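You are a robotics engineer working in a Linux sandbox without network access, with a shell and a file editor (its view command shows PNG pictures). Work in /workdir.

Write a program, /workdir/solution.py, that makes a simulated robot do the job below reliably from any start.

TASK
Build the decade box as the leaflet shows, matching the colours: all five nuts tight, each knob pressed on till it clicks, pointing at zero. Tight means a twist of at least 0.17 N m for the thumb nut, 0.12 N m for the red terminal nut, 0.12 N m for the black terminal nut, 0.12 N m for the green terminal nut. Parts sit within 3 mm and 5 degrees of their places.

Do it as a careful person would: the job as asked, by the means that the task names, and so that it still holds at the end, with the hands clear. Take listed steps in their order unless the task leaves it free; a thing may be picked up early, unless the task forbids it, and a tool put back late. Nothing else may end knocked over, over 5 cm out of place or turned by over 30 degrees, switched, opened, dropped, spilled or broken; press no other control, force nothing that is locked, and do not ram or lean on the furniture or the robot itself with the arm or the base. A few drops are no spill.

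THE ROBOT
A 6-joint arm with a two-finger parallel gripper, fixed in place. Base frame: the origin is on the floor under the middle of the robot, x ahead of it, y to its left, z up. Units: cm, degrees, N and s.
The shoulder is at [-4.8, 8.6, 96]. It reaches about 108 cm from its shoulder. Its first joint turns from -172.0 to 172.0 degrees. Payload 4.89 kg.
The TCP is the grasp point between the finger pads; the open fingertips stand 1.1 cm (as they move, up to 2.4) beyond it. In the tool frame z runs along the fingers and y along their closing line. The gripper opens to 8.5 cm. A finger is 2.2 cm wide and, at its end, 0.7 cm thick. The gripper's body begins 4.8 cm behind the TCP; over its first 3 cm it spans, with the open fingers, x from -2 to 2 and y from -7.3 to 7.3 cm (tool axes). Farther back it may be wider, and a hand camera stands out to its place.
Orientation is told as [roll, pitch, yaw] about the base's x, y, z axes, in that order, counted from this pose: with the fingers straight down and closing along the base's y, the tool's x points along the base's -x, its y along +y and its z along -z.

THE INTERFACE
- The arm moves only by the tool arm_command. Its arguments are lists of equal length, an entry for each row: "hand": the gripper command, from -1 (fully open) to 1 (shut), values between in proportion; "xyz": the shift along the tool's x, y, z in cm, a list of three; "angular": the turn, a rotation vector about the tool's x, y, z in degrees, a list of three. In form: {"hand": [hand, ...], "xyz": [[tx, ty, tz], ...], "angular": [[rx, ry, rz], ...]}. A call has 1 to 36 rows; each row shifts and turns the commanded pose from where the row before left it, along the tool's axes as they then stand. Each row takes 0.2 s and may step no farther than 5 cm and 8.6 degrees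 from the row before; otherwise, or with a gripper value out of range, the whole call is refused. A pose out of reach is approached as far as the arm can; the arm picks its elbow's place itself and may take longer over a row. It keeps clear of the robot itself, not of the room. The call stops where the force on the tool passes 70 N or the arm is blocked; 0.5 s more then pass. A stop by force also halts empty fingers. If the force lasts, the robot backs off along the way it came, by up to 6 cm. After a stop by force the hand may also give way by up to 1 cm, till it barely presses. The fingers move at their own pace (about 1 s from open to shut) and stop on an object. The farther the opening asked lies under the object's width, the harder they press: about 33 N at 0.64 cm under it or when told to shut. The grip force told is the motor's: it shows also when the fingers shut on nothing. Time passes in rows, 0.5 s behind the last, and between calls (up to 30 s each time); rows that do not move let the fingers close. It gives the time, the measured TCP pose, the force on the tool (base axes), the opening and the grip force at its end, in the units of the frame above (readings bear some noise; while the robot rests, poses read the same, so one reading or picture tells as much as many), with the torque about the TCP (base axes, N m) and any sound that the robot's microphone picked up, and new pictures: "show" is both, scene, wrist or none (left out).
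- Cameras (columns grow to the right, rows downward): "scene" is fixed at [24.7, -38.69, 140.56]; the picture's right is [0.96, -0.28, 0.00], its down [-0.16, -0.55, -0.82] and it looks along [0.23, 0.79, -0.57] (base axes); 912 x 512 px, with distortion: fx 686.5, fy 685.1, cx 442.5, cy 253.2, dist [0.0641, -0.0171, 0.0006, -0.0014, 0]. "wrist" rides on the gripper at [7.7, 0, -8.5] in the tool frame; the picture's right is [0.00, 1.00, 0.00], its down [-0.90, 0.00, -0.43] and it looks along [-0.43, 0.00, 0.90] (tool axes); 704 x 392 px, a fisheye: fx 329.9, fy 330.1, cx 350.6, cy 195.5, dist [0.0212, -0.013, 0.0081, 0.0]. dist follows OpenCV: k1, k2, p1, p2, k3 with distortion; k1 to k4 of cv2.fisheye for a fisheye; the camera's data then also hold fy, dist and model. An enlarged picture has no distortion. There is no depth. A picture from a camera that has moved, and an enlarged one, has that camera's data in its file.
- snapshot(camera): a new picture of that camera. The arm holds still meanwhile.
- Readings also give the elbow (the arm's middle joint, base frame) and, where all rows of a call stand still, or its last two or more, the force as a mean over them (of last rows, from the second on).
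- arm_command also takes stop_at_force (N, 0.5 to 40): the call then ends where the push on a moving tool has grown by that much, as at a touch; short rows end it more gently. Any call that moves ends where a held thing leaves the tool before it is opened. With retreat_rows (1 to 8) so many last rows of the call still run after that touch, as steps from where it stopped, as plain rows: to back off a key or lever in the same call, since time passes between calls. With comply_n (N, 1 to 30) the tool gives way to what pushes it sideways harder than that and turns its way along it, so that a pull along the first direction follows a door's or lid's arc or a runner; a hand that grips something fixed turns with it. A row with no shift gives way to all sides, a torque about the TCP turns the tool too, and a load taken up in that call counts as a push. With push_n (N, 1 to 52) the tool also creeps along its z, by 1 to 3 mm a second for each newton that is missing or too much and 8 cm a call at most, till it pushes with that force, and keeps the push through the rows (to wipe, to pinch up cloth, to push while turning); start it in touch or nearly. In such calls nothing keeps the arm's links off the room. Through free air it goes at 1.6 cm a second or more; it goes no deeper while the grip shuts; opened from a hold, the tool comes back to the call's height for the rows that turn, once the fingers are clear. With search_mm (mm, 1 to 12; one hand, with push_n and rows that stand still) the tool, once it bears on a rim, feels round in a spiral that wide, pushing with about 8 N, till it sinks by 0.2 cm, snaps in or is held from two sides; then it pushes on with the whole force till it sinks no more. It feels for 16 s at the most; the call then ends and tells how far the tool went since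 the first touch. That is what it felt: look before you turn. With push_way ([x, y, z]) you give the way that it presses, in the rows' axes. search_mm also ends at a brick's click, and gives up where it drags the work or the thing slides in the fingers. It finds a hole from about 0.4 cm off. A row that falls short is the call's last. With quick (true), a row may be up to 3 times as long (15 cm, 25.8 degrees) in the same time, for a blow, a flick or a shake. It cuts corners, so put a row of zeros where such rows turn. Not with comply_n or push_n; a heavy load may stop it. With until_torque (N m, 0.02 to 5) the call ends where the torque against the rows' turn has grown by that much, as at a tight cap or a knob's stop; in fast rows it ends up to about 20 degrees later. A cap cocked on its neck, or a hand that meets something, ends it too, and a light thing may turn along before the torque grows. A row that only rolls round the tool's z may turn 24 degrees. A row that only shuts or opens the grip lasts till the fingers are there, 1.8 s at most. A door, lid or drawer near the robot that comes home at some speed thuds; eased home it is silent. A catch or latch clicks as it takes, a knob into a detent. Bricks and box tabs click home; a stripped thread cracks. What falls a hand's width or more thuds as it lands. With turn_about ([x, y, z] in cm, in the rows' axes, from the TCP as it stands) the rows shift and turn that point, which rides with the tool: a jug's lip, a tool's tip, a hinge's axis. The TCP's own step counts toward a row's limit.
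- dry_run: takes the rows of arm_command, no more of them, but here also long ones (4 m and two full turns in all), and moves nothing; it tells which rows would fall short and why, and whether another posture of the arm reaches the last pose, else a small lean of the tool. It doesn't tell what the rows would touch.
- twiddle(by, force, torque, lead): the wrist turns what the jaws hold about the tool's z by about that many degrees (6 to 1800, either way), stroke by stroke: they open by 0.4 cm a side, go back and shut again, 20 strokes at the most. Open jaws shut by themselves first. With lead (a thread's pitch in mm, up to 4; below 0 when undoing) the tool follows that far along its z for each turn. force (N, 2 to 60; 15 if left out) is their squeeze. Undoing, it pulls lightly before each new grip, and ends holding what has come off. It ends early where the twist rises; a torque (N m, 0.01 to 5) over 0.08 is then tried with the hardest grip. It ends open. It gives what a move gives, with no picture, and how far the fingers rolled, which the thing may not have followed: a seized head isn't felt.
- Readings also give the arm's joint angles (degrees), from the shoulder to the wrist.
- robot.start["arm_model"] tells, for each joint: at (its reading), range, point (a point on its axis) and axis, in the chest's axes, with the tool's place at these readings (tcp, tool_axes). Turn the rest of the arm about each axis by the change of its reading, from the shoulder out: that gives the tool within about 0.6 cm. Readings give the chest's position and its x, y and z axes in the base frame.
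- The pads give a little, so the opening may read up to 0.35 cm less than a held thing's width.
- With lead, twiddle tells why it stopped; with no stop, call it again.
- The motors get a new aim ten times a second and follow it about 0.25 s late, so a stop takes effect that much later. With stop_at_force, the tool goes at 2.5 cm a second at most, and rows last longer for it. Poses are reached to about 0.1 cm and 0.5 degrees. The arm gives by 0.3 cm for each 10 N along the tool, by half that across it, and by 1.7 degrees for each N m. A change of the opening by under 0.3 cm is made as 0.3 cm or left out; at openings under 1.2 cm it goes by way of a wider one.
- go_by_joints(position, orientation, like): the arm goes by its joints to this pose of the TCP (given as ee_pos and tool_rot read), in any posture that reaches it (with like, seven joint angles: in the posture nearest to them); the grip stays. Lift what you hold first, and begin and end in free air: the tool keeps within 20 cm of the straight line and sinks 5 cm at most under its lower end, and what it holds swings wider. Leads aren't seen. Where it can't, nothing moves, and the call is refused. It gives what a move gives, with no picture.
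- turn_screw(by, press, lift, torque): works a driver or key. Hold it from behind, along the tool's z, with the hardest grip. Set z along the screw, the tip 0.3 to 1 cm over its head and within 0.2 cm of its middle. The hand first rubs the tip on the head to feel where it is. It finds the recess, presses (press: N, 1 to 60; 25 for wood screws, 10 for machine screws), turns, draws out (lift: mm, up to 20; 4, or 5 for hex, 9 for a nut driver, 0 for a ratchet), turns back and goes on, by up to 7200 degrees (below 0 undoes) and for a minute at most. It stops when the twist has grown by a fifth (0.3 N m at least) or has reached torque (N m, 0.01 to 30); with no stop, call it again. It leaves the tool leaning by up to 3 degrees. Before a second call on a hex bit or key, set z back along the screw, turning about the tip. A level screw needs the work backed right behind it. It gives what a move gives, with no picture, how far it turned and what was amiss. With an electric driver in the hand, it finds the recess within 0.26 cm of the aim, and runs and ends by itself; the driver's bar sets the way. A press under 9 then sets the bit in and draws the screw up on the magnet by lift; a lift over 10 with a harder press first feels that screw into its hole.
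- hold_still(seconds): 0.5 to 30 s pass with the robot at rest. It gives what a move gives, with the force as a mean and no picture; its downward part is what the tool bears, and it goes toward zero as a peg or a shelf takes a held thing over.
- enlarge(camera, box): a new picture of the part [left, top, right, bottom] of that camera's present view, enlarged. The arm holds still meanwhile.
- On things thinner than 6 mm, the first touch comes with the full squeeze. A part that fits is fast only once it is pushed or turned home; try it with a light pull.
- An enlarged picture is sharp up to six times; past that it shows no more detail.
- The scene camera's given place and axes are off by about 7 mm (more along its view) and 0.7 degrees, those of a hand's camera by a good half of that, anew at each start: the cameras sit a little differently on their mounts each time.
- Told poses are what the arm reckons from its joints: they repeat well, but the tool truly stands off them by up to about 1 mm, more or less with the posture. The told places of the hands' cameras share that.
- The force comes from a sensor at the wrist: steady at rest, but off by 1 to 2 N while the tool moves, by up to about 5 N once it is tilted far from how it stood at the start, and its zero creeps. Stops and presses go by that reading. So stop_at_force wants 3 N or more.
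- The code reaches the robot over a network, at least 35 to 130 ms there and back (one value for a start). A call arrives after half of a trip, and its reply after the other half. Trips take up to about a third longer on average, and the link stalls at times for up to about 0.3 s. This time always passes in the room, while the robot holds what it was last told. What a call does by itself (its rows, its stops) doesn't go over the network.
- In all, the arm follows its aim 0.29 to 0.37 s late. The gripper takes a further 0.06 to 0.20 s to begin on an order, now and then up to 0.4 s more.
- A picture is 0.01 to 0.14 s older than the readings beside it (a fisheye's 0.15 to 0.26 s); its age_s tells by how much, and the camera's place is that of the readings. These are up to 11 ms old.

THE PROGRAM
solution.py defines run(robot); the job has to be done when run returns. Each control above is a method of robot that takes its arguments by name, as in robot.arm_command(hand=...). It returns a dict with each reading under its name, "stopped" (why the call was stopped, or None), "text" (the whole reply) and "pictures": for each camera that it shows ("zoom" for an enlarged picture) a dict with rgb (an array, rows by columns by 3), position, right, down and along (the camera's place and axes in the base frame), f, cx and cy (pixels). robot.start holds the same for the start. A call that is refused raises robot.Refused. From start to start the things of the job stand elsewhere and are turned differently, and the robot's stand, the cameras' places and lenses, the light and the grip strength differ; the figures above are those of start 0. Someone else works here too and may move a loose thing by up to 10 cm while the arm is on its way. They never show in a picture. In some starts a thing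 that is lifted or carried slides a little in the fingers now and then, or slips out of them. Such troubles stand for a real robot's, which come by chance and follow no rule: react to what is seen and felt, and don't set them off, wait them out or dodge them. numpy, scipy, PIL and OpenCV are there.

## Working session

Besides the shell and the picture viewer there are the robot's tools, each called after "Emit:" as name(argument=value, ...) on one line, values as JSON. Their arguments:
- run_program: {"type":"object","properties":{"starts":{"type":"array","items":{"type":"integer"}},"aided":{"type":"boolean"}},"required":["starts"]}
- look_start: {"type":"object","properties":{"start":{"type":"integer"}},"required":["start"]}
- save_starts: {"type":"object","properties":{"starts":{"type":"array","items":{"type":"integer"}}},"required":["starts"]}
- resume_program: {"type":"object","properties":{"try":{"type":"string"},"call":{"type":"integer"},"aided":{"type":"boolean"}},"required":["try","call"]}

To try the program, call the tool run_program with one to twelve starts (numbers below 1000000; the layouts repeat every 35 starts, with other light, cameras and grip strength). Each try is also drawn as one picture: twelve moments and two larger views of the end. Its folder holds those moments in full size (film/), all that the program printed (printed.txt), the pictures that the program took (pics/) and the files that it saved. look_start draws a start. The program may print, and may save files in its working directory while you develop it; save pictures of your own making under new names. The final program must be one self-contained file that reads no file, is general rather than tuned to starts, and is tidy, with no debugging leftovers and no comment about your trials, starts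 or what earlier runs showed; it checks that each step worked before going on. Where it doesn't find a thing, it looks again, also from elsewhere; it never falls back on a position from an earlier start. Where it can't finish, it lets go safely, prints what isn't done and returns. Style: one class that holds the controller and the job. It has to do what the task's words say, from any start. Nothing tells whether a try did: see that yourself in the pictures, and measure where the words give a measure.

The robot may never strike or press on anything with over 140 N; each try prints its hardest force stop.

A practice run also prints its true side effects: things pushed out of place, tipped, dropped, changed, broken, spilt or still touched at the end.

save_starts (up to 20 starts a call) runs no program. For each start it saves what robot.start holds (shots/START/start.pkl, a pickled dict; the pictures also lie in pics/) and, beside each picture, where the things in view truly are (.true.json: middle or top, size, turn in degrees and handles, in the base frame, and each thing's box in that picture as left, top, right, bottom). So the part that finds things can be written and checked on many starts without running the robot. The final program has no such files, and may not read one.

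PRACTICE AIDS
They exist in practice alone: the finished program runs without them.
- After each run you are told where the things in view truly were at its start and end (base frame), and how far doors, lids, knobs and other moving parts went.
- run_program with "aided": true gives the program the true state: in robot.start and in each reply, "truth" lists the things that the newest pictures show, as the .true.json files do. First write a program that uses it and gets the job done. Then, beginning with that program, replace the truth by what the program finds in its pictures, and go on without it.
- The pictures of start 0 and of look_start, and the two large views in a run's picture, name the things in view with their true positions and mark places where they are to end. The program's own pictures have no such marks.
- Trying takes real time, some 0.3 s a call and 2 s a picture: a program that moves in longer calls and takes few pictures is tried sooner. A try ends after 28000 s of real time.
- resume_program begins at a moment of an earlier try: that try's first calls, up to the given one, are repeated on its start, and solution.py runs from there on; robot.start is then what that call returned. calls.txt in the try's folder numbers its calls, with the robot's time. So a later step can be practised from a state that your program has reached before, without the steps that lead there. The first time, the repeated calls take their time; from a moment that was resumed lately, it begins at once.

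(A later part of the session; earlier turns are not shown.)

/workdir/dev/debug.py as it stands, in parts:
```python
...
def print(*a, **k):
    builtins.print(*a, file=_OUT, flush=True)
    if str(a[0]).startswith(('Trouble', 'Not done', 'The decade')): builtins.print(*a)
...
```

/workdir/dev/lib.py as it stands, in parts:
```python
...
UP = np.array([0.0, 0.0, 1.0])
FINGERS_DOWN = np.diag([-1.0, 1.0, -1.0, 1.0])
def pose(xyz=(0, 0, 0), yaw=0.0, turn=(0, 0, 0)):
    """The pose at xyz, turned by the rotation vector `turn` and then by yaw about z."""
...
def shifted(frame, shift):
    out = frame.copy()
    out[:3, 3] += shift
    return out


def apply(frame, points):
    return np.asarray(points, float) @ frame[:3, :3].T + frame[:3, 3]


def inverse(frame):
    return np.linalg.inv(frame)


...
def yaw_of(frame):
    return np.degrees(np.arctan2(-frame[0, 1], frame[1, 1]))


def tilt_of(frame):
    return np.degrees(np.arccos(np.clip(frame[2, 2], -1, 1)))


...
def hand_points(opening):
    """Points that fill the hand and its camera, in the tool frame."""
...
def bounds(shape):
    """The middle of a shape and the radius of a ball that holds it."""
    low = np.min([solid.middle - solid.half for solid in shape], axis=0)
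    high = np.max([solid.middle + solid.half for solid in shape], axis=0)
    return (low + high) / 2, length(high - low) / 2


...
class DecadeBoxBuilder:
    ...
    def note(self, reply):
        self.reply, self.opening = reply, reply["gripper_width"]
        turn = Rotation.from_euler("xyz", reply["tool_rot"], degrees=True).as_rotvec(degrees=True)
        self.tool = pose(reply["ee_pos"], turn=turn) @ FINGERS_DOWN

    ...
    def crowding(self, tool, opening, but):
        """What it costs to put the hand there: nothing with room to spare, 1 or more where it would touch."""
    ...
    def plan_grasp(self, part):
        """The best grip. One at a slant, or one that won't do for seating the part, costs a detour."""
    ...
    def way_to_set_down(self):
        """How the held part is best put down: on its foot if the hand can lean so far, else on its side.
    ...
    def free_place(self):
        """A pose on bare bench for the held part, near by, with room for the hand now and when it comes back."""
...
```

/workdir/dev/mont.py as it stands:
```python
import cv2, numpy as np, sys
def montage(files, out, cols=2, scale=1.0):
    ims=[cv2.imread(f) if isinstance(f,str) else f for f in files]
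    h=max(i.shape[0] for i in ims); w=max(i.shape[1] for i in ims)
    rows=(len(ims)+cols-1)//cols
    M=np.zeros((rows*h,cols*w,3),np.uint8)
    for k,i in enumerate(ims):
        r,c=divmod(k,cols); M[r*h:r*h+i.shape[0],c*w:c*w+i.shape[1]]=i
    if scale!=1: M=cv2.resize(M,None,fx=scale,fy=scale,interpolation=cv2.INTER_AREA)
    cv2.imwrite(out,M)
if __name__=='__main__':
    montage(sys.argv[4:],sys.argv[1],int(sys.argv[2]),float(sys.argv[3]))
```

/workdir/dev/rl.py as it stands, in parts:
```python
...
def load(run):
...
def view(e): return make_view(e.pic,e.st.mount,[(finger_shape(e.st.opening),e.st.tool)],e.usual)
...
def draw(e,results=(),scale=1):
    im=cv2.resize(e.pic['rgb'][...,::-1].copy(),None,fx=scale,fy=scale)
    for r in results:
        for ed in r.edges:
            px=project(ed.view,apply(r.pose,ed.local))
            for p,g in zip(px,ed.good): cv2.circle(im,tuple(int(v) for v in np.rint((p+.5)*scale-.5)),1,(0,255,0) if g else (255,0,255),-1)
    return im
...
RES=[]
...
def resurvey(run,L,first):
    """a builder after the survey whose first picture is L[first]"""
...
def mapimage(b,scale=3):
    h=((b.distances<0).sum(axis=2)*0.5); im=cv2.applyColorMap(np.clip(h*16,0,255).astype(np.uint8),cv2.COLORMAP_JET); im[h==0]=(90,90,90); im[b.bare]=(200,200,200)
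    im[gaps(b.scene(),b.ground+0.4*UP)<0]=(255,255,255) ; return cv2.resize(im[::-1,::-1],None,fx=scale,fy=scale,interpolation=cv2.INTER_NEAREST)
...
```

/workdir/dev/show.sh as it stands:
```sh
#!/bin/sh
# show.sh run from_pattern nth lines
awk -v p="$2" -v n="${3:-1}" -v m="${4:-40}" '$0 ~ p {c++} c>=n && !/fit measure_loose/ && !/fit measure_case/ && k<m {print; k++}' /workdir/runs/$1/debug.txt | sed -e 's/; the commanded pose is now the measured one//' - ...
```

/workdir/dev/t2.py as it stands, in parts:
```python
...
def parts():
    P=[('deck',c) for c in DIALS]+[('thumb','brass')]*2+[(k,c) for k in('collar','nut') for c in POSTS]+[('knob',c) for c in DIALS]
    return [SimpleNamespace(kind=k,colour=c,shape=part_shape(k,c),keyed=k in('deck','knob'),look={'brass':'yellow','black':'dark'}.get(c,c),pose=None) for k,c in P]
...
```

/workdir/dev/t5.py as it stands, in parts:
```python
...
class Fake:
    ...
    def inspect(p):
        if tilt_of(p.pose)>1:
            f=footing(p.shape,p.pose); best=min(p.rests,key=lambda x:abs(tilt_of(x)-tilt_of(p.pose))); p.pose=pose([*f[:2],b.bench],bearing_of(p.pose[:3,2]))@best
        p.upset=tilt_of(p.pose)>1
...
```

View /workdir/view/m.png

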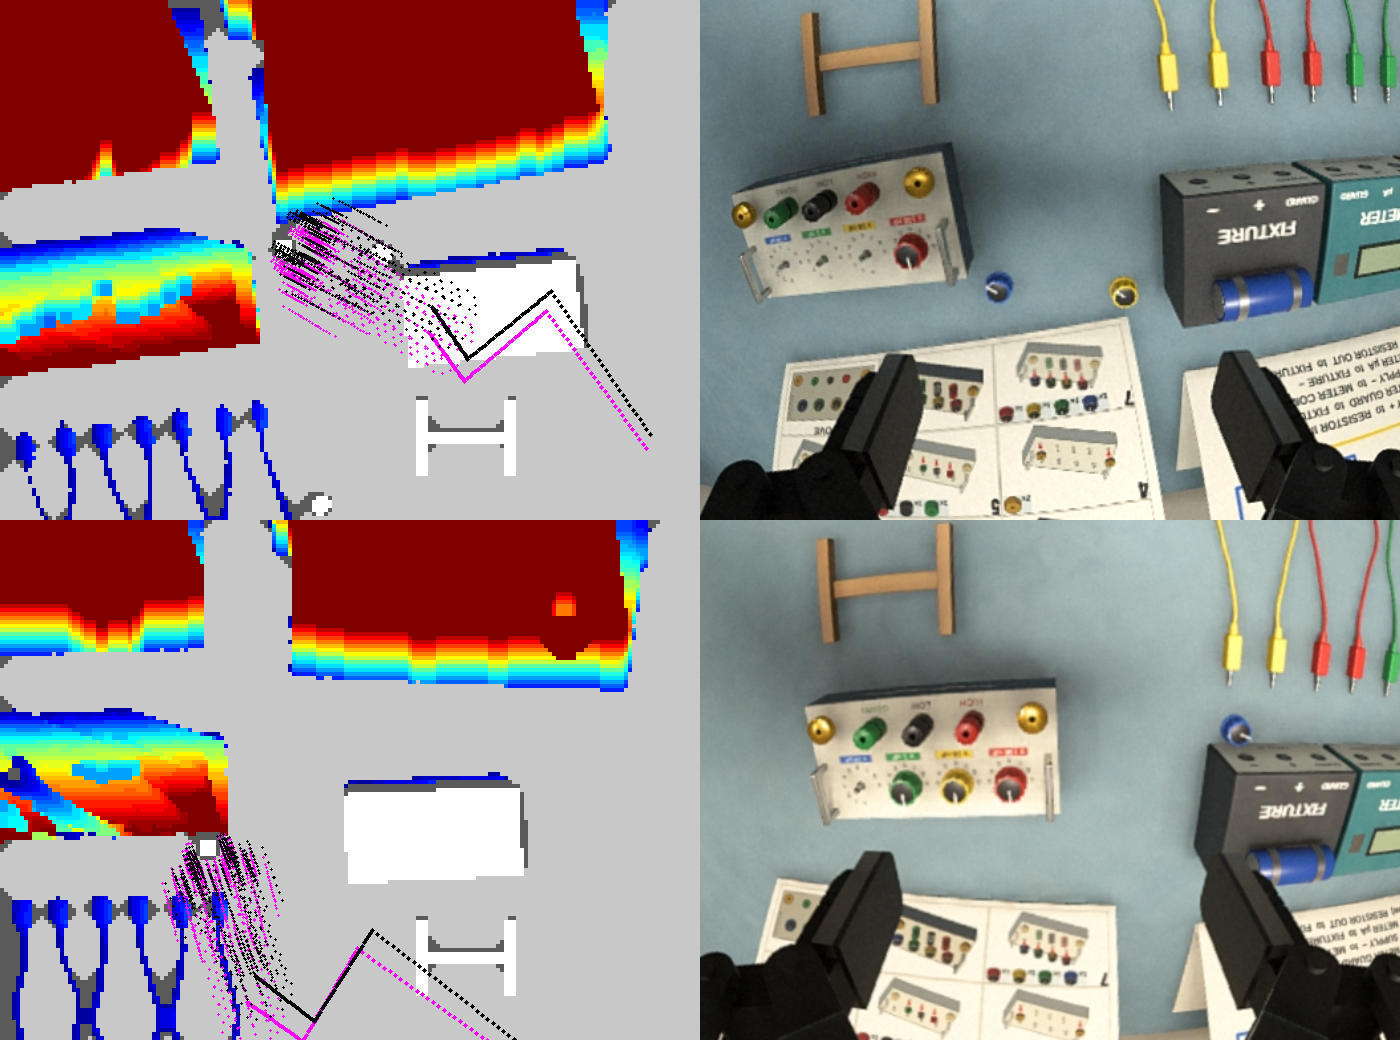

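```bash
cd /workdir; dev/show.sh 025_start77 "INJECTED drop" 1 22 170 | grep -v "^   case";  dev/show.sh 025_start84 "INJECTED drop" 1 50 170 | grep -v "^   case"; cd dev; cat > _a.py <<'P'
from rl import *
ims=[]
run='025_start77'; L=load(run)
idx=[i for i,e in enumerate(L) if e.tag=='survey' and L[i-1].tag!='survey']
for j in idx[:2]:
    b=resurvey(run,L,j); ims.append(cv2.resize(mapimage(b,3),(704,510)))
run='025_start84'; L=load(run)
i=[i for i,e in enumerate(L) if e.tag=='inspect']
for j in i[:2]: ims.append(cv2.resize(L[j].pic['rgb'][...,::-1],(704,704))[97:607])
cv2.imwrite('/workdir/view/m.png',np.vstack([np.hstack(ims[:2]),np.hstack(ims[2:])]))
P
python3 _a.py
```

```text
Trouble INJECTED drop of green deck row 5 of 16 [81.913  1.597 86.977]
Trouble: the green deck slipped out of the fingers.
  take_stock green deck t 139.9 #62
  survey  t 142.6 #64
      TRUE green switch deck [83.9, -2.3, 75.8] -157.0 92 [73.9, 77.7]
install green deck t 160.1 #70
  pick green deck t 160.1 #70
  inspect green deck t 160.1 #70
      think [83.828 -2.196 75.815] tilt 92 heading -67
      TRUE green switch deck [83.9, -2.3, 75.8] -157.0 92 [73.9, 77.7]
    grasp [83.317 -3.384 77.464] yaw 112 lean 35 crowd 0.08 stretch 55.1 roll -127 1.1s
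    held [-3.453  0.     1.619] w 2.0 g 43.9
  put_down  t 213.1 #80
Trouble: there is no place for the green deck.
  take_stock green deck t 213.1 #80
  put_down  t 213.1 #80
Trouble: there is no place for the green deck.
  take_stock green deck t 213.1 #80
  put_down  t 213.1 #80
Trouble: there is no place for the green deck.
  take_stock green deck t 213.1 #80
Trouble INJECTED drop of yellow deck row 13 of 24 [68.255 39.899 87.02 ]
Trouble: the yellow deck slipped out of the fingers.
  take_stock yellow deck t 108.8 #45
  survey  t 111.3 #47
      TRUE yellow switch deck [62.6, 40.2, 75.7] -83.0 111 [72.5, 78.8]
      fit seen_at_place 28 [ 0.122  0.115 -0.362] [ 0.    0.   -0.47] share 0.20 183
      fit seen_at_place 28 [ 0.122  0.115 -0.362] [ 0.    0.   -0.47] share 0.20 183
      fit seen_at_place 28 [ 0.122  0.115 -0.362] [ 0.    0.   -0.47] share 0.20 183
      TRUE yellow switch deck [62.6, 40.2, 75.7] -83.0 111 [72.5, 78.8]
install yellow deck t 161.7 #56
  pick yellow deck t 161.7 #56
  inspect yellow deck t 161.7 #56
      think [62.547 39.677 75.968] tilt 110 heading 172
      TRUE yellow switch deck [62.6, 40.2, 75.7] -83.0 111 [72.5, 78.8]
    grasp [61.228 39.975 77.165] yaw 175 lean 22 crowd 4.90 stretch 49.0 roll -149 1.0s
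    #64 t 186.1 [60.54, 39.81, 83.32] [-8.0, 20.4, 172.4] F [-0.2, 0.3, 1.3] Tz 0.0 w 3.08 g 0.1   stopped in row 7: touch
Trouble: the hand met something on its way to the yellow deck.
  take_stock yellow deck t 187.2 #65
  survey  t 189.5 #67
      TRUE yellow switch deck [62.6, 40.2, 75.7] -83.0 111 [72.5, 78.8]
      fit seen_at_place 39 [ 0.118  0.068 -0.121] [ 0.   0.  -4.3] share 0.15 169
      fit seen_at_place 39 [ 0.118  0.068 -0.121] [ 0.   0.  -4.3] share 0.15 169
      fit seen_at_place 39 [ 0.118  0.068 -0.121] [ 0.   0.  -4.3] share 0.15 169
      TRUE yellow switch deck [62.6, 40.2, 75.7] -83.0 111 [72.5, 78.8]
install yellow deck t 240.8 #76
  pick yellow deck t 240.8 #76
  inspect yellow deck t 240.8 #76
      think [62.705 39.884 75.734] tilt 112 heading 174
      TRUE yellow switch deck [62.6, 40.2, 75.7] -83.0 111 [72.5, 78.8]
    grasp [61.189 39.939 77.227] yaw -4 lean 23 crowd 4.97 stretch 48.9 roll 30 1.5s
    #84 t 266.9 [60.41, 39.78, 83.28] [6.4, -21.9, -6.1] F [-0.1, 0.3, 0.6] Tz 0.01 w 3.08 g 0.1   stopped in row 7: touch
Trouble: the hand met something on its way to the yellow deck.
  take_stock yellow deck t 268.2 #85
  survey  t 270.5 #87
      TRUE yellow switch deck [62.6, 40.2, 75.7] -83.0 111 [72.5, 78.8]
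      fit seen_at_place 52 [ 0.112  0.053 -0.253] [0.   0.   0.53] share 0.14 175
      fit seen_at_place 52 [ 0.112  0.053 -0.253] [0.   0.   0.53] share 0.14 175
      fit seen_at_place 52 [ 0.112  0.053 -0.253] [0.   0.   0.53] share 0.14 175
      TRUE yellow switch deck [62.6, 40.2, 75.7] -83.0 111 [72.5, 78.8]
  make_room yellow deck t 327.3 #98
  inspect yellow deck t 327.3 #98
      think [62.724 39.912 75.68 ] tilt 112 heading 174
      TRUE yellow switch deck [62.6, 40.2, 75.7] -83.0 111 [72.5, 78.8]
  drag yellow deck t 336.6 #104
    #107 t 354.4 [63.56, 39.93, 81.16] [-0.1, -0.1, 0.1] F [-0.7, 0.0, -0.7] Tz 0.03 w 0.0 g 17.1   stopped in row 9: touch
  survey  t 360.4 #110
```

View /workdir/view/m.png

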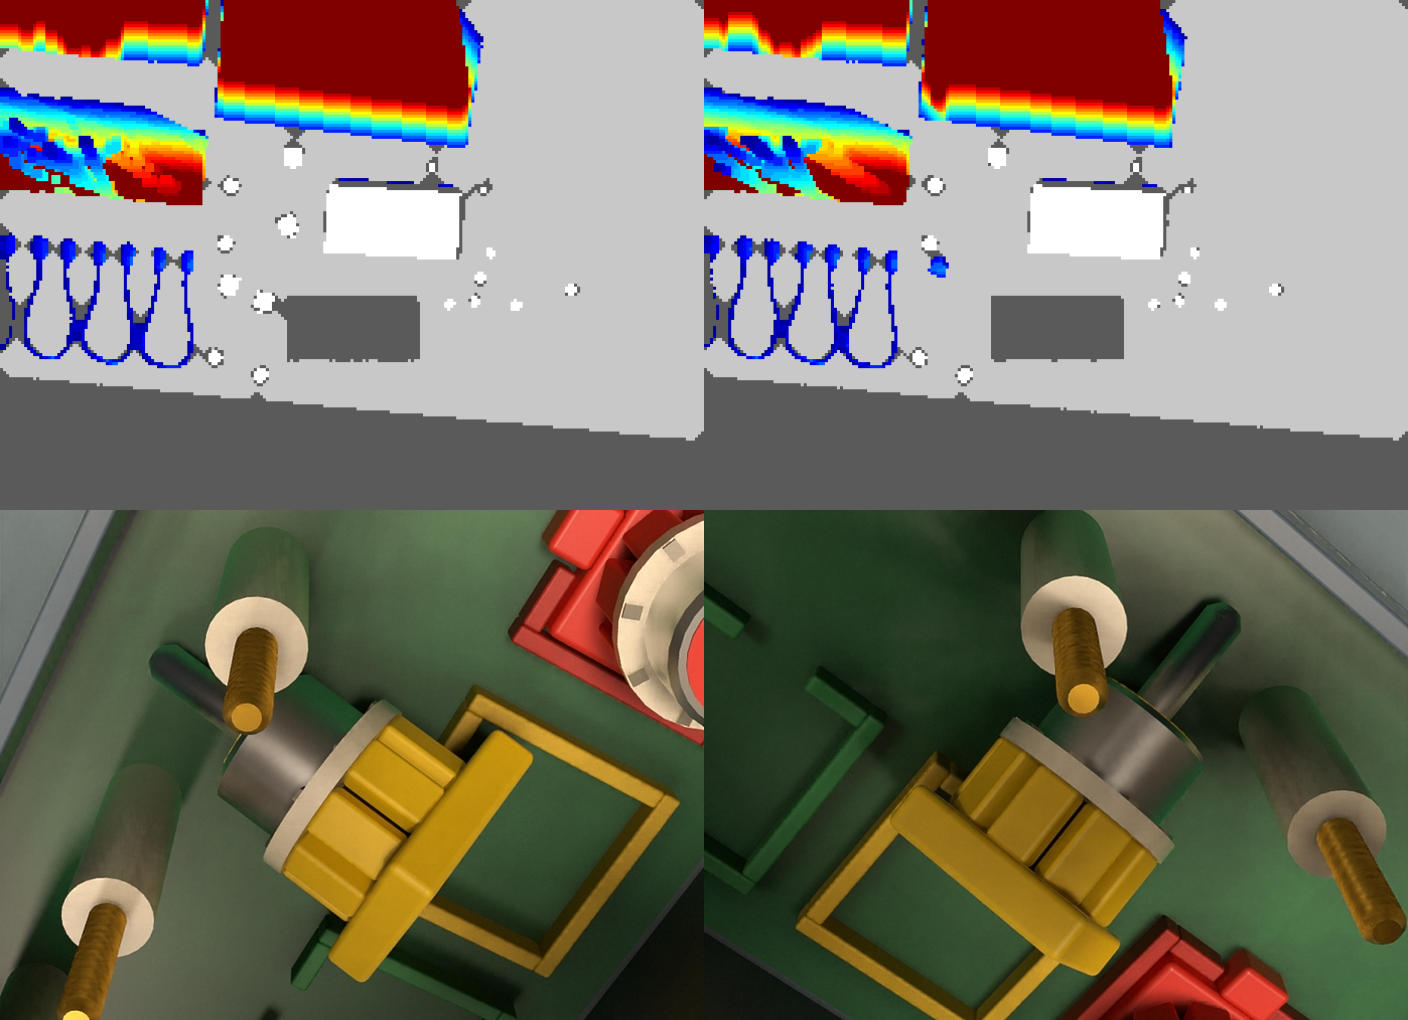

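```bash
cd /workdir/dev; cat > _a.py <<'P'
from rl import *
run='025_start77'; L=load(run)
idx=[i for i,e in enumerate(L) if e.tag=='survey' and L[i-1].tag!='survey']
b=resurvey(run,L,idx[1]); part=b.parts[2]; part.upset=True
it=iter([e for e in L if e.tag=='inspect']); part.pose=[e for e in L if e.tag=='inspect'][0].st.parts[2][1]
b.travel=lambda *a,**k:None; b.zoom_on=lambda *a: view(next(it)); b.inspect(part)
g=b.plan_grasp(part); print(g[:3,3],tilt_of(g@FINGERS_DOWN))
b.tool=b.aim=g; b.load=part; b.held=inverse(g)@part.pose; part.pose=None; print(b.held, tilt_of(b.held@FINGERS_DOWN))
rest=b.way_to_set_down(); print(tilt_of(rest), tilt_of(rest@inverse(b.held)@FINGERS_DOWN))
tool=shifted(pose([60,0,b.bench])@rest@inverse(b.held),0.5*UP); print(b.crowding(tool,3,None), apply(tool,hand_points(3))[:,2].min()-b.bench)
for r in part.rests: print(tilt_of(r), tilt_of(r@inverse(b.held)@FINGERS_DOWN))
try: print(b.free_place())
except Exception as e: print(e)
P
python3 _a.py; cat t4.py t5.py
```

```text
[84.14  -4.655 77.54 ] 47.575258601283544
[[-0.272  0.583 -0.766  2.801]
 [ 0.906  0.423 -0.     0.   ]
 [ 0.324 -0.694 -0.643  4.425]
 [ 0.     0.     0.     1.   ]] 49.999999999999986
10.99999999999996 39.00000000000003
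0.0 3.5180188028603965
0.0 50.000000000000036
92.0 72.47546372067794
92.0 110.24163733546831
92.0 135.74836872913372
112.0 66.23881572939031
[[ 0.759 -0.628  0.173 80.233]
 [ 0.646  0.759 -0.081  4.96 ]
 [-0.081  0.173  0.982 74.377]
 [ 0.     0.     0.     1.   ]]
# offline survey test against the truth: python3 dev/t4.py [upset]
from rl import *
import glob, multiprocessing as mp
def one(job):
    run,k,mode=job; L=load(run); firsts=[i for i,e in enumerate(L) if e.tag=='survey' and L[i-1].tag!='survey']
    if k>=len(firsts): return ''
    i=firsts[k]; e=L[i]; truth={}
    for x in L[i:i+6]:
        for t in x.truth or []: truth[(t['name'],round(t['centre'][0]),round(t['centre'][1]))]=t
    def true_of(p): return [t for t in truth.values() if all(n in t['name'] for n in p.name.replace('brass','').replace('white','').split())]
    b=builder(run,e)
    if b.site is None:
        e0=L[firsts[0]]; P=e0.st.parts[4][1]; outward=yaw_of(P)+90; outward+=180*(abs(wrap(outward-bearing_of(P[:3,3]-b.shoulder)))>90)
        b.site=pose([*P[:2,3],b.bench],outward)@pose([12,0,0]); b.ground=apply(b.site,grid(42,58,0.5))
    if b.rest is None: b.rest=L[firsts[0]].st.parts[4][1]
    for p in b.parts: p.upset=mode=='all' or (mode=='fallen' and any(t['tilt']>1 for t in true_of(p)))
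    for p in b.parts:
        prev=[x for x in L[:i] if x.tag=='measure_loose' and any(q[0]==p.name and q[1] is not None and length((q[1]-x.st.tool)[:2,3])<3 for q in x.st.parts)]
        if p.pose is None and prev: p.last_seen=prev[-1].st.tool[:3,3].copy()
    i0=firsts[0]
    if int(run[:3])<20:
        vs=[make_view(L[j].pic,np.eye(4),[(finger_shape(L[j].st.opening),L[j].st.tool)]) for j in [i0-4,i0-3,i0-2,i0-1,i0,i0+4]]
        m,Q=sit_of_camera(vs,L[i0].st.parts[4][1])
        for x in L: x.st.mount=m
    S={}; _id=lib.identify
    def idn(views,part,place,others):
        r=_id(views,part,place,others); S.setdefault(id(part),[]).append(r); return r
    lib.identify=idn
    n=0
    while i+n<len(L) and L[i+n].tag=='survey': n+=1
    it=iter(L[i:i+n]); b.look_from=lambda *a: view(next(it)); t0=time.time()
    try: b.survey(wide=n==8)
    except RuntimeError as x: return f'{run} {k} FAIL {x}'
    out=f'{run} {k} %.0fs'%(time.time()-t0); worst=0
    for p in b.parts:
        c=true_of(p)
        if p.placed: continue
        if p.pose is None: out+=f' | {p.name} NONE'; continue
        if not c: continue
        m=apply(p.pose,bounds(p.shape)[0]*UP); t=min(c,key=lambda t:length(m[:2]-t['centre'][:2])); d=length(m[:2]-t['centre'][:2])
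        if d>0.8 or abs(t['tilt']-tilt_of(p.pose))>20: out+=f" | {p.name} d {d:.1f} tilt {tilt_of(p.pose):.0f}/{t['tilt']}"
    lib.identify=_id; sc=[]
    for p in b.parts:
        if p.pose is not None and id(p) in S:
            own=[s for s,f in S[id(p)] if f is p.pose][0]
            false=[s for s,f in S[id(p)] if all(q.pose is None or length(footing(q.shape,q.pose)-footing(p.shape,f))>1.8 for q in b.parts)]
            sc.append((own,max(false,default=0),p.name))
    return out+'  LOW %.2f %.2f %s'%min(sc)+'  MARGIN %.2f %.2f %s'%min(sc,key=lambda s:s[0]-s[1])
if __name__=='__main__':
    mode=sys.argv[1]; jobs=[(r[5:],int(k),mode) for k in sys.argv[2].split(',') for a in sys.argv[3:] for r in sorted(glob.glob('runs/'+a))]
    for s in mp.Pool(2).imap(one,jobs):
        if s: print(s,flush=True)
# kinematic test of fetching fallen parts
from rl import *
import importlib.util
def tool_of(r):
    R=np.eye(4); R[:3,:3]=Rotation.from_euler('xyz',r['tool_rot'],degrees=True).as_matrix(); return shifted(R@FINGERS_DOWN,r['ee_pos'])
class Fake:
    Refused=KeyError
    def __init__(s,b): s.b=b; s.T=b.aim.copy(); s.t=0; s.w=8.5; s.worst=[0,0,99]
    def arm_command(s,hand,xyz,angular,**o):
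        assert len(hand)==len(xyz)<=36
        for h,x,a in zip(hand,xyz,angular):
            pure=length(x)<1e-4 and length(a[:2])<1e-4
            assert length(x)<=5 and length(a)<=(24 if pure else 8.6),(x,a)
            s.T=s.T@pose(x,turn=a); s.t+=0.2; p=s.b.posture(s.T); s.worst=[max(s.worst[0],p.stretch),max(s.worst[1],abs(p.roll)),min(s.worst[2],p.links[:,2].min()-74-4.3)]
        s.t+=0.5; s.w=max((1-hand[-1])*4.25,s.width if hand[-1]==1 else 0)
        return dict(stopped=None,time=s.t,ee_pos=s.T[:3,3],tool_rot=Rotation.from_matrix((s.T@FINGERS_DOWN)[:3,:3]).as_euler('xyz',degrees=True),gripper_width=s.w,ft_force=[0,0,0],heard='snap')
rng=np.random.default_rng(0)
for run in sys.argv[1:]:
    L=load(run); b=resurvey(run,L,[e.tag for e in L].index('survey')); b.rest=b.panel.pose; r=b.robot=Fake(b)
    b.measure_loose=lambda *a,**k:None
    def inspect(p):
        if tilt_of(p.pose)>1:
            f=footing(p.shape,p.pose); best=min(p.rests,key=lambda x:abs(tilt_of(x)-tilt_of(p.pose))); p.pose=pose([*f[:2],b.bench],bearing_of(p.pose[:3,2]))@best
        p.upset=tilt_of(p.pose)>1
    b.inspect=inspect; pg=b.plan_grasp; fp=b.free_place; log=[]
    def plan(p):
        g=pg(p); s='[tilt %.0f slant %.0f lean %.0f crowd %.2f]'%(tilt_of(p.pose),tilt_of(inverse(p.pose)@g@FINGERS_DOWN),tilt_of(g@FINGERS_DOWN),b.crowding(g,p.width+.9,p))
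        if s not in log[-1:]: log.append(s)
        return g
    def free():
        q=fp(); t=q@inverse(b.held); log.append('put(%.0f lean %.0f cr %.2f)'%(tilt_of(q),tilt_of(t@FINGERS_DOWN),b.crowding(shifted(t,.5*UP),3,None))); return q
    b.plan_grasp=plan; b.free_place=free
    for p in b.parts:
        if p is b.panel: continue
        old=p.pose; rest=p.rests[rng.integers(1,min(len(p.rests),4))]; p.pose=pose(old[:3,3],rng.uniform(0,360))@rest; p.upset=True; p.blocked.clear(); del log[:]; r.width=p.width; t0=time.time(); r.worst=[0,0,99]
        try: b.fetch(p)
        except RuntimeError as e: log.append('TROUBLE '+str(e))
        print(p.name,'r %.0f'%length((old[:3,3]-b.shoulder)[:2]),*log,np.round(r.worst),'%.0fs'%(time.time()-t0),flush=True); b.load=None; p.pose=None; b.release()
```

```bash
cd /workdir/dev; cat > _a.py <<'P'
from rl import *
run='025_start77'; L=load(run)
C=pickle.load(open(f'/workdir/runs/{run}/calls.pkl','rb'))
idx=[i for i,e in enumerate(L) if e.tag=='survey' and L[i-1].tag!='survey']
b=resurvey(run,L,idx[1]); part=b.parts[2]; part.upset=True
it=iter([e for e in L if e.tag=='inspect']); part.pose=[e for e in L if e.tag=='inspect'][0].st.parts[2][1]
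b.travel=lambda *a,**k:None; b.zoom_on=lambda *a: view(next(it)); b.inspect(part); print(part.pose, apply(part.pose,bounds(part.shape)[0]))
b.note(C[79][4]); g=b.tool; print(g[:3,3],tilt_of(g@FINGERS_DOWN))
b.tool=b.aim=g; b.load=part; b.held=inverse(g)@part.pose; part.pose=None; print(b.held, tilt_of(b.held@FINGERS_DOWN))
rest=b.way_to_set_down(); print(tilt_of(rest), tilt_of(rest@inverse(b.held)@FINGERS_DOWN))
tool=shifted(pose([60,0,b.bench])@rest@inverse(b.held),0.5*UP); print(b.crowding(tool,3,None), apply(tool,hand_points(3))[:,2].min()-b.bench)
for r in part.rests: print(tilt_of(r), tilt_of(r@inverse(b.held)@FINGERS_DOWN))
try: print(b.free_place())
except Exception as e: print(e)
P
python3 _a.py
```

```text
[[ 0.919  0.006  0.393 82.786]
 [ 0.393 -0.027 -0.919  0.234]
 [ 0.005  1.    -0.028 76.241]
 [ 0.     0.     0.     1.   ]] [83.828 -2.196 75.815]
[83.32 -3.34 77.46] 35.34446511380632
[[ 0.    -0.006  1.    -3.453]
 [-0.819 -0.574 -0.003  0.023]
 [ 0.574 -0.819 -0.005  1.619]
 [ 0.     0.     0.     1.   ]] 89.7227617842869
91.63170772251469 44.03428827596582
100.01040578645662 -0.021053809861257378
0.0 89.7227617842869
92.0 55.03428827596582
92.0 124.98932829180704
92.0 144.96365611085636
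112.0 40.7416129758461
there is no place for the green deck
```

```bash
cd /workdir/dev; cat > _a.py <<'P'
from rl import *
run='025_start77'; L=load(run)
idx=[i for i,e in enumerate(L) if e.tag=='survey' and L[i-1].tag!='survey']
b=resurvey(run,L,idx[1]); part=b.parts[2]; part.upset=True
I=[e for e in L if e.tag=='inspect']
it=iter(I); part.pose=I[0].st.parts[2][1]
b.travel=lambda *a,**k:None; b.zoom_on=lambda *a: view(next(it)); del RES[:]; b.inspect(part)
for r in sorted(RES,key=lambda r:-r.support)[:14]: print(r.support,'%.2f'%r.share,r.pose[:3,3],r.pose[:3,1],'%.0f'%tilt_of(r.pose),'| guess',r.guess[:3,3],r.guess[:3,1],'%.0f'%tilt_of(r.guess))
r=max(RES,key=lambda r:r.support)
ims=[draw(e,[SimpleNamespace(edges=[ed],pose=r.pose)]) for e,ed in zip(I,r.edges)]
cv2.imwrite('/workdir/view/m.png',np.hstack([cv2.resize(i,(560,560)) for i in ims]))
P
python3 _a.py
```

```text
192 0.73 [82.786  0.234 75.474] [ 0.006 -0.027  1.   ] 92 | guess [82.988  0.424 76.342] [ 0.097 -0.362  0.927] 112
188 0.73 [82.789  0.236 75.465] [-0.014  0.028 -1.   ] 92 | guess [82.685  0.264 75.568] [-0.009  0.034 -0.999] 92
188 0.73 [82.789  0.236 75.463] [-0.014  0.028 -1.   ] 92 | guess [82.978 -0.084 75.446] [ 0.08  -0.298 -0.951] 72
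188 0.73 [82.788  0.235 75.464] [-0.014  0.028 -1.   ] 92 | guess [82.88  -0.238 75.446] [ 0.155 -0.268 -0.951] 72
187 0.73 [82.783  0.232 75.471] [ 0.006 -0.029  1.   ] 92 | guess [82.627  0.002 76.342] [ 0.187 -0.324  0.927] 112
186 0.73 [82.788  0.236 75.464] [-0.013  0.028 -1.   ] 92 | guess [82.568  0.103 75.568] [-0.017  0.03  -0.999] 92
121 0.65 [82.797  0.241 75.462] [-0.92  -0.392  0.003] 92 | guess [82.568  0.103 75.568] [-0.866 -0.5    0.   ] 92
119 0.64 [82.798  0.241 75.463] [-0.92  -0.391  0.002] 92 | guess [82.685  0.264 75.568] [-0.966 -0.259  0.   ] 92
119 0.64 [82.797  0.241 75.462] [-0.92  -0.391  0.002] 92 | guess [82.88   0.035 75.446] [-0.866 -0.5    0.   ] 72
118 0.64 [82.798  0.242 75.464] [-0.92  -0.391  0.002] 92 | guess [82.978  0.189 75.446] [-0.966 -0.259  0.   ] 72
114 0.64 [82.769  0.222 75.478] [0.916 0.401 0.001] 92 | guess [82.607  0.035 75.446] [0.866 0.5   0.   ] 72
111 0.63 [82.768  0.221 75.479] [ 0.916  0.401 -0.   ] 92 | guess [82.568  0.103 75.568] [0.866 0.5   0.   ] 92
108 0.63 [82.769  0.222 75.479] [0.916 0.401 0.001] 92 | guess [82.958  0.264 75.568] [0.966 0.259 0.   ] 92
102 0.62 [82.769  0.222 75.478] [0.916 0.401 0.001] 92 | guess [82.978 -0.084 75.446] [0.966 0.259 0.   ] 72
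```

View /workdir/view/m.png

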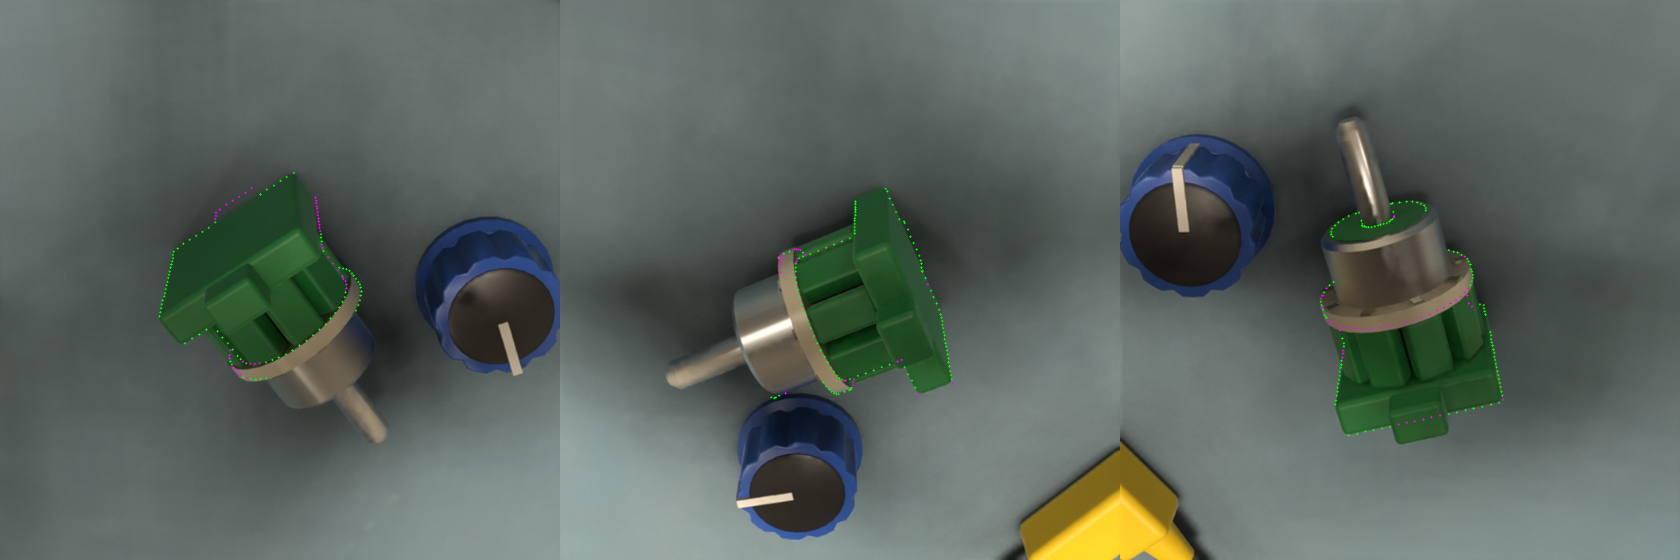

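```bash
cd /workdir; dev/show.sh 025_start11 "install white panel" 1 60 190 | grep -v "^   case"; for r in runs/025_*; do echo $r $(grep -c Trouble $r/printed.txt) $(grep -v INJ $r/printed.txt | grep -v slipped | cut -c10-70 | sort | uniq -c | tr '\n' ' '); done; python3 dev/tight.py runs/025_start{8,11,18,43,72} 2>&1 | tail -30
```

```text
install white panel t 418.7 #154
    grasp [49.925 59.006 78.297] yaw -175 lean 0 crowd 0.00 stretch 62.7 roll -142 0.1s
  pick white panel t 421.9 #156
    grasp [49.925 59.006 78.297] yaw -175 lean 0 crowd 0.00 stretch 62.7 roll -142 0.0s
    held [-0.629 10.107  2.786] w 0.59 g 22.7
  lower_onto white panel t 431.5 #161
      fit measure_load 62 [ 0.082 -0.016 -0.092] [-0.06  0.59 -0.16] share 0.88 553
      fit measure_load 62 [ 0.093 -0.021 -0.103] [-0.05  0.57 -0.16] share 0.88 552
      TRUE dial panel [64.3, 43.9, 83.4] -90.0 1 [81.9, 85.0]
      think [64.314 43.962 83.499] yaw -90.2 tilt 0.4
    settled [-0.002 -0.015 -0.005] [-0.16 -0.01  0.09] t 439.5
    #167 t 443.3 [64.89, 54.14, 82.18] [0.3, -0.1, 179.7] F [-1.6, -0.9, -2.6] Tz -0.06 w 0.59 g 22.1   stopped in row 16: touch
    settled [0.017 0.016 0.035] [-0.16 -0.01  0.09] t 445.2
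    #169 t 447.7 [65.03, 54.18, 83.1] [0.4, -0.2, 179.9] F [-0.7, -0.8, -1.7] Tz 0.0 w 0.59 g 22.0   stopped in row 10: touch
    settled [ 0.018 -0.024 -0.014] [-0.16 -0.01  0.09] t 451.1
    #172 t 455.6 [64.8, 54.14, 81.8] [0.4, -0.1, 179.8] F [-0.4, -1.3, -2.1] Tz -0.03 w 0.59 g 22.3   stopped in row 20: touch
    settled [-0.007  0.005  0.042] [0.24 0.09 0.09] t 459.3
    #175 t 463.4 [64.87, 54.09, 82.02] [0.4, 0.3, 179.8] F [-1.2, -1.0, -1.8] Tz -0.03 w 0.59 g 21.9   stopped in row 18: touch
    settled [-0.007  0.015 -0.016] [0.24 0.09 0.09] t 467.0
    #178 t 469.7 [64.88, 54.27, 82.85] [0.3, 0.3, 179.8] F [-1.9, -2.3, -3.2] Tz -0.03 w 0.59 g 22.0   stopped in row 11: touch
      fit measure_load 63 [-0.072 -0.024  0.091] [-6.    0.38  0.37] share 0.83 552
      fit measure_load 63 [-0.02  -0.084  0.003] [-6.91  0.24  0.19] share 0.90 554
      TRUE dial panel [64.4, 44.0, 83.6] -90.0 7 [81.5, 85.7]
      think [64.401 44.019 83.654] yaw -90.0 tilt 6.7
    settled [ 0.004 -0.007  0.095] [-0.07  0.04 -0.14] t 474.9
    #183 t 478.4 [64.68, 54.16, 82.5] [0.6, 6.9, 179.4] F [-1.4, -1.5, -1.1] Tz -0.04 w 0.59 g 21.9   stopped in row 15: touch
    settled [0.034 0.004 0.011] [-0.07  0.04 -0.14] t 480.3
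    #185 t 482.3 [64.9, 54.14, 83.35] [0.7, 6.8, 179.5] F [-1.4, -0.5, -1.0] Tz 0.0 w 0.59 g 22.1   stopped in row 7: touch
    settled [-0.035  0.012 -0.01 ] [-0.07  0.04 -0.14] t 485.7
    #188 t 489.4 [64.67, 54.2, 82.31] [0.6, 6.9, 179.4] F [-2.2, -1.0, -2.4] Tz -0.04 w 0.59 g 22.8   stopped in row 16: touch
    settled [ 0.004 -0.016  0.034] [-0.07  0.04 -0.14] t 493.1
    #191 t 495.2 [64.79, 54.07, 83.26] [0.7, 6.8, 179.5] F [-0.9, -1.4, -1.4] Tz 0.03 w 0.59 g 22.2   stopped in row 8: touch
    settled [-0.026 -0.008 -0.025] [ 0.13  0.04 -0.14] t 502.1
    #196 t 504.3 [64.84, 54.35, 83.17] [0.7, 7.0, 179.5] F [-0.5, -0.1, -2.4] Tz 0.01 w 0.59 g 22.2   stopped in row 9: touch
Trouble: the white panel wouldn't go onto its place.
  take_stock white panel t 504.3 #196
  put_down  t 504.3 #196
    #199 t 512.9 [49.79, 59.23, 78.26] [0.7, 7.1, -175.2] F [0.0, -1.1, -1.2] Tz 0.02 w 0.59 g 22.3   stopped in row 13: touch
  survey  t 518.8 #203
install white panel t 536.8 #209
    grasp [50.001 59.034 78.297] yaw 5 lean 0 crowd 0.00 stretch 62.7 roll 38 0.0s
  pick white panel t 555.6 #211
    grasp [50.001 59.034 78.297] yaw 5 lean 0 crowd 0.00 stretch 62.7 roll 38 0.0s
    held [  0.659 -10.156   2.814] w 0.59 g 23.1
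  lower_onto white panel t 566.2 #216
      fit measure_load 72 [ 0.022 -0.017 -0.144] [-0.09  0.77  0.17] share 0.94 618
      fit measure_load 72 [ 0.027 -0.012 -0.148] [0.02 0.91 0.22] share 0.97 644
      TRUE dial panel [64.1, 43.9, 83.5] -90.0 1 [81.9, 85.0]
      think [64.075 43.89  83.532] yaw -89.6 tilt 0.8
    settled [0.031 0.025 0.019] [0.01 0.07 0.15] t 574.1
    #222 t 579.5 [64.7, 54.15, 81.32] [-0.6, -0.3, 0.3] F [-0.4, -0.4, -1.2] Tz 0.02 w 0.59 g 22.2   stopped in row 25: touch
    foot [0.016 0.055 4.427]
install brass thumb nut t 582.4 #226
  pick brass thumb nut t 582.4 #226
    grasp [75.118 38.749 77.093] yaw -15 lean 0 crowd 0.00 stretch 68.3 roll 35 0.1s
      TRUE thumb nut [75.2, 38.9, 74.8] 84.0 0 [74.0, 75.6]
      TRUE thumb nut [71.8, 27.1, 74.8] 151.0 0 [74.0, 75.6]
    held [-0.019 -0.     3.082] w 2.35 g 23.0
  lower_onto brass thumb nut t 592.8 #231
runs/025_start10 16 1 yellow knob, green knob, blue knob. 2 the arm stopped stopped in row 8: the arm was blocked (forear 3 the arm stopped stopped in row 9: the arm was blocked (forear 10 the hand met something on its way to the yellow knob.
runs/025_start11 10 1 e box is built. 1 the green deck isn't where it was. 1 the white panel wouldn't go onto its place.
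runs/025_start117 12 1 e box is built. 1 the white panel wouldn't go onto its place.
runs/025_start121 9 1 e box is built.
runs/025_start17 19 1 e box is built. 6 the arm stopped stopped in row 14: the arm was blocked (forea 1 the arm stopped stopped in row 4: the arm was blocked (forear 2 the arm stopped stopped in row 8: the arm was blocked (forear 1 the blue deck is out of reach.
runs/025_start18 1 1 e box is built. 1 the green deck isn't where it was.
runs/025_start39 8 1 e box is built. 2 the blue knob is out of reach. 1 the blue knob isn't where it was. 2 the hand met something on its way to the blue knob. 1 the hand met something on its way to the green deck.
runs/025_start43 4 1 e box is built. 1 the blue deck isn't where it was.
runs/025_start72 2 1 e box is built.
runs/025_start77 18 1 green deck, blue deck, white panel, brass thumb nut, brass t 16 there is no place for the green deck.
runs/025_start8 10 1 e box is built. 1 the blue knob isn't where it was.
runs/025_start84 16 1 yellow deck, green deck, blue deck, white panel, brass thumb 14 the hand met something on its way to the yellow deck.
Traceback (most recent call last):
  File "/workdir/dev/tight.py", line 4, in <module>
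    L=load(run); C=pickle.load(open(f'runs/{run}/calls.pkl','rb')); out=[]
  File "/workdir/dev/rl.py", line 9, in load
    for tag,q,st,tr in pickle.load(open(f'/workdir/runs/{run}/log.pkl','rb')):
                                   ~~~~^^^^^^^^^^^^^^^^^^^^^^^^^^^^^^^^^^^^^
FileNotFoundError: [Errno 2] No such file or directory: '/workdir/runs/runs/025_start8/log.pkl'
```

```bash
cd /workdir/dev; cat > _a.py <<'P'
from rl import *
import glob
for run in ['025_start11','025_start117']:
    L=load(run); print(run)
    for i,e in enumerate(L):
        if e.st.case is not None and e.tag!='survey' and (i==0 or L[i-1].st.case is None or not np.allclose(L[i-1].st.case,e.st.case)) and e.st.time<900:
            t=[t for t in e.truth or [] if 'case' in t['name']]
            print(i,L[i-1].tag,'%.0f'%e.st.time,e.st.case[:3,3],'%.2f'%yaw_of(e.st.case),'play',e.st.play[:2,3],'tool yaw %.0f'%yaw_of(L[i-1].st.tool),[(x['centre'],x['yaw']) for x in t])
P
python3 _a.py; cd ..;  python3 dev/tight.py 025_start{8,11,18,43,72} 2>&1 | tail -30
```

```text
025_start11
13 survey 64 [64.045 43.846 74.038] -89.58 play [0. 0.] tool yaw 5 [([64.1, 44.0, 77.3], -89.0)]
16 measure_case 79 [64.057 43.96  74.038] -89.63 play [0. 0.] tool yaw 1 [([64.1, 44.0, 77.3], -89.0)]
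18 measure_case 94 [64.083 43.977 74.038] -89.52 play [0. 0.] tool yaw 1 [([64.1, 44.0, 77.3], -89.0)]
27 survey 162 [64.053 43.834 74.038] -89.55 play [0. 0.] tool yaw 5 [([64.1, 44.0, 77.3], -89.0)]
37 measure_case 277 [64.079 43.973 74.038] -89.51 play [0. 0.] tool yaw 36 [([64.1, 44.0, 77.3], -89.0)]
39 measure_case 289 [64.061 43.966 74.038] -89.56 play [0. 0.] tool yaw 40 [([64.1, 44.0, 77.3], -89.0)]
47 survey 346 [64.048 43.842 74.038] -89.62 play [0. 0.] tool yaw 5 [([64.1, 44.0, 77.3], -89.0)]
51 measure_case 375 [64.092 43.963 74.038] -89.50 play [0. 0.] tool yaw 40 [([64.1, 44.0, 77.3], -89.0)]
53 measure_case 385 [64.085 43.956 74.038] -89.53 play [0. 0.] tool yaw 40 [([64.1, 44.0, 77.3], -89.0)]
57 measure_case 404 [64.083 43.974 74.038] -89.49 play [0. 0.] tool yaw 146 [([64.1, 44.0, 77.3], -89.0)]
59 measure_case 419 [64.212 43.936 74.038] -89.56 play [0. 0.] tool yaw 146 [([64.1, 44.0, 77.3], -89.0)]
61 measure_case 425 [64.257 44.01  74.038] -90.31 play [0. 0.] tool yaw -179 [([64.1, 44.0, 77.3], -89.0)]
70 survey 556 [64.047 43.841 74.038] -89.52 play [0. 0.] tool yaw 5 [([64.1, 44.0, 77.3], -89.0)]
71 measure_case 559 [64.037 43.954 74.038] -89.75 play [0. 0.] tool yaw 0 [([64.1, 44.0, 77.3], -89.0)]
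74 measure_case 582 [64.128 43.929 78.438] -89.61 play [0. 0.] tool yaw 0 [([64.1, 44.0, 77.3], -89.0)]
75 measure_case 586 [64.051 44.029 74.038] -89.61 play [-0.1   -0.076] tool yaw 0 [([64.1, 44.0, 77.3], -89.0)]
77 measure_case 597 [64.161 43.907 78.438] -89.69 play [-0.1   -0.076] tool yaw -14 [([64.1, 44.0, 77.3], -89.0)]
78 measure_case 597 [64.054 44.009 74.038] -89.69 play [-0.102 -0.107] tool yaw -14 [([64.1, 44.0, 77.3], -89.0)]
80 measure_case 695 [64.114 43.953 78.438] -89.54 play [-0.102 -0.107] tool yaw 46 [([64.1, 44.0, 77.3], -89.0)]
81 measure_case 695 [64.075 43.972 74.038] -89.54 play [-0.019 -0.038] tool yaw 46 [([64.1, 44.0, 77.3], -89.0)]
89 survey 751 [64.074 43.859 74.038] -89.62 play [-0.019 -0.038] tool yaw 5 [([64.1, 44.0, 77.3], -89.0)]
93 measure_case 772 [64.123 43.921 78.438] -89.61 play [-0.019 -0.038] tool yaw 136 [([64.1, 44.0, 77.3], -89.0)]
94 measure_case 772 [64.095 43.868 74.038] -89.61 play [ 0.052 -0.028] tool yaw 136 [([64.1, 44.0, 77.3], -89.0)]
025_start117
13 survey 63 [63.934 47.169 73.994] -91.23 play [0. 0.] tool yaw 5 [([64.1, 47.3, 77.3], -91.0)]
21 survey 127 [63.94  47.174 73.994] -91.21 play [0. 0.] tool yaw 6 [([64.1, 47.3, 77.3], -91.0)]
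25 measure_case 155 [64.065 47.294 73.994] -91.17 play [0. 0.] tool yaw 179 [([64.1, 47.3, 77.3], -91.0)]
27 measure_case 168 [64.076 47.272 73.994] -91.49 play [0. 0.] tool yaw 179 [([64.1, 47.3, 77.3], -91.0)]
31 measure_case 188 [64.003 47.273 73.994] -91.13 play [0. 0.] tool yaw 144 [([64.1, 47.3, 77.3], -91.0)]
33 measure_case 203 [64.144 47.26  73.994] -91.17 play [0. 0.] tool yaw 144 [([64.1, 47.3, 77.3], -91.0)]
37 measure_case 221 [64.037 47.274 73.994] -90.94 play [0. 0.] tool yaw 144 [([64.1, 47.3, 77.3], -91.0)]
39 measure_case 234 [64.13  47.281 73.994] -91.25 play [0. 0.] tool yaw 144 [([64.1, 47.3, 77.3], -91.0)]
45 measure_case 277 [64.027 47.275 73.994] -91.04 play [0. 0.] tool yaw 143 [([64.1, 47.3, 77.3], -91.0)]
47 measure_case 289 [64.148 47.246 73.994] -91.25 play [0. 0.] tool yaw 144 [([64.1, 47.3, 77.3], -91.0)]
49 measure_case 296 [64.284 47.319 73.994] -91.99 play [0. 0.] tool yaw 179 [([64.1, 47.3, 77.3], -91.0)]
65 survey 479 [63.964 47.147 73.994] -91.20 play [0. 0.] tool yaw 5 [([64.1, 47.3, 77.3], -91.0)]
66 measure_case 483 [64.006 47.326 73.994] -91.32 play [0. 0.] tool yaw -1 [([64.1, 47.3, 77.3], -91.0)]
69 measure_case 508 [63.963 47.333 78.394] -91.45 play [0. 0.] tool yaw -2 [([64.1, 47.3, 77.3], -91.0)]
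70 measure_case 511 [63.971 47.403 73.994] -91.45 play [-0.07   0.006] tool yaw -2 [([64.1, 47.3, 77.3], -91.0)]
72 measure_case 522 [63.985 47.328 78.394] -91.44 play [-0.07   0.006] tool yaw 13 [([64.1, 47.3, 77.3], -91.0)]
73 measure_case 522 [63.993 47.397 73.994] -91.44 play [-0.07   0.006] tool yaw 13 [([64.1, 47.3, 77.3], -91.0)]
75 measure_case 617 [64.027 47.379 78.394] -91.36 play [-0.07   0.006] tool yaw -74 [([64.1, 47.3, 77.3], -91.0)]
76 measure_case 617 [64.053 47.423 73.994] -91.36 play [-0.045  0.025] tool yaw -74 [([64.1, 47.3, 77.3], -91.0)]
79 measure_case 633 [63.977 47.316 78.394] -91.44 play [-0.045  0.025] tool yaw -22 [([64.1, 47.3, 77.3], -91.0)]
80 measure_case 633 [63.976 47.266 73.994] -91.44 play [0.049 0.001] tool yaw -22 [([64.1, 47.3, 77.3], -91.0)]
82 measure_case 720 [63.892 47.314 78.394] -91.75 play [0.049 0.001] tool yaw -52 [([64.0, 47.3, 77.3], -91.0)]
83 measure_case 720 [63.954 47.328 73.994] -91.75 play [-0.016  0.062] tool yaw -52 [([64.0, 47.3, 77.3], -91.0)]
91 survey 775 [63.854 47.181 73.994] -91.75 play [-0.016  0.062] tool yaw 5 [([64.0, 47.3, 77.3], -91.0)]
95 measure_case 799 [64.004 47.323 78.394] -91.70 play [-0.016  0.062] tool yaw 159 [([64.0, 47.3, 77.3], -91.0)]
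96 measure_case 799 [64.049 47.282 73.994] -91.70 play [0.04  0.046] tool yaw 159 [([64.0, 47.3, 77.3], -91.0)]
98 measure_case 814 [64.002 47.303 78.394] -91.72 play [0.04  0.046] tool yaw 159 [([64.0, 47.3, 77.3], -91.0)]
99 measure_case 814 [64.058 47.25  73.994] -91.72 play [0.052 0.057] tool yaw 159 [([64.0, 47.3, 77.3], -91.0)]
102 measure_case 828 [63.97  47.293 78.394] -91.70 play [0.052 0.057] tool yaw 128 [([64.0, 47.3, 77.3], -91.0)]
103 measure_case 828 [64.014 47.267 73.994] -91.70 play [0.025 0.045] tool yaw 128 [([64.0, 47.3, 77.3], -91.0)]
105 measure_case 840 [63.963 47.311 78.394] -91.68 play [0.025 0.045] tool yaw 128 [([64.0, 47.3, 77.3], -91.0)]
106 measure_case 840 [64.019 47.263 73.994] -91.68 play [0.046 0.058] tool yaw 128 [([64.0, 47.3, 77.3], -91.0)]
114 survey 893 [63.903 47.183 73.994] -91.57 play [0.046 0.058] tool yaw 5 [([64.0, 47.3, 77.3], -91.0)]
025_start8 g 35.8 brass t 80 n7 [9] | brass t 23 n7 [8] | red ter 20 n7 [8] | black t 34 n7 [8] | green t 25 n7 [8]
025_start11 g 22.9 brass t 18 n7 [101] | brass t 24 n7 [360, 0] | red ter 19 n7 [44] | black t 18 n7 [8] | green t 20 n7 [5]
025_start18 g 31.9 brass t 19 n7 [31] | brass t 22 n7 [17] | red ter 21 n7 [7] | black t 16 n7 [7] | green t 18 n7 [8]
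025_start43 g 43.7 brass t 22 n7 [7] | brass t 26 n7 [0] | red ter 18 n7 [7] | black t 23 n7 [0] | green t 21 n7 [0]
025_start72 g 38.9 brass t 22 n7 [0] | brass t 24 n7 [9] | red ter 18 n7 [9] | black t 21 n7 [9] | green t 21 n7 [9]
```

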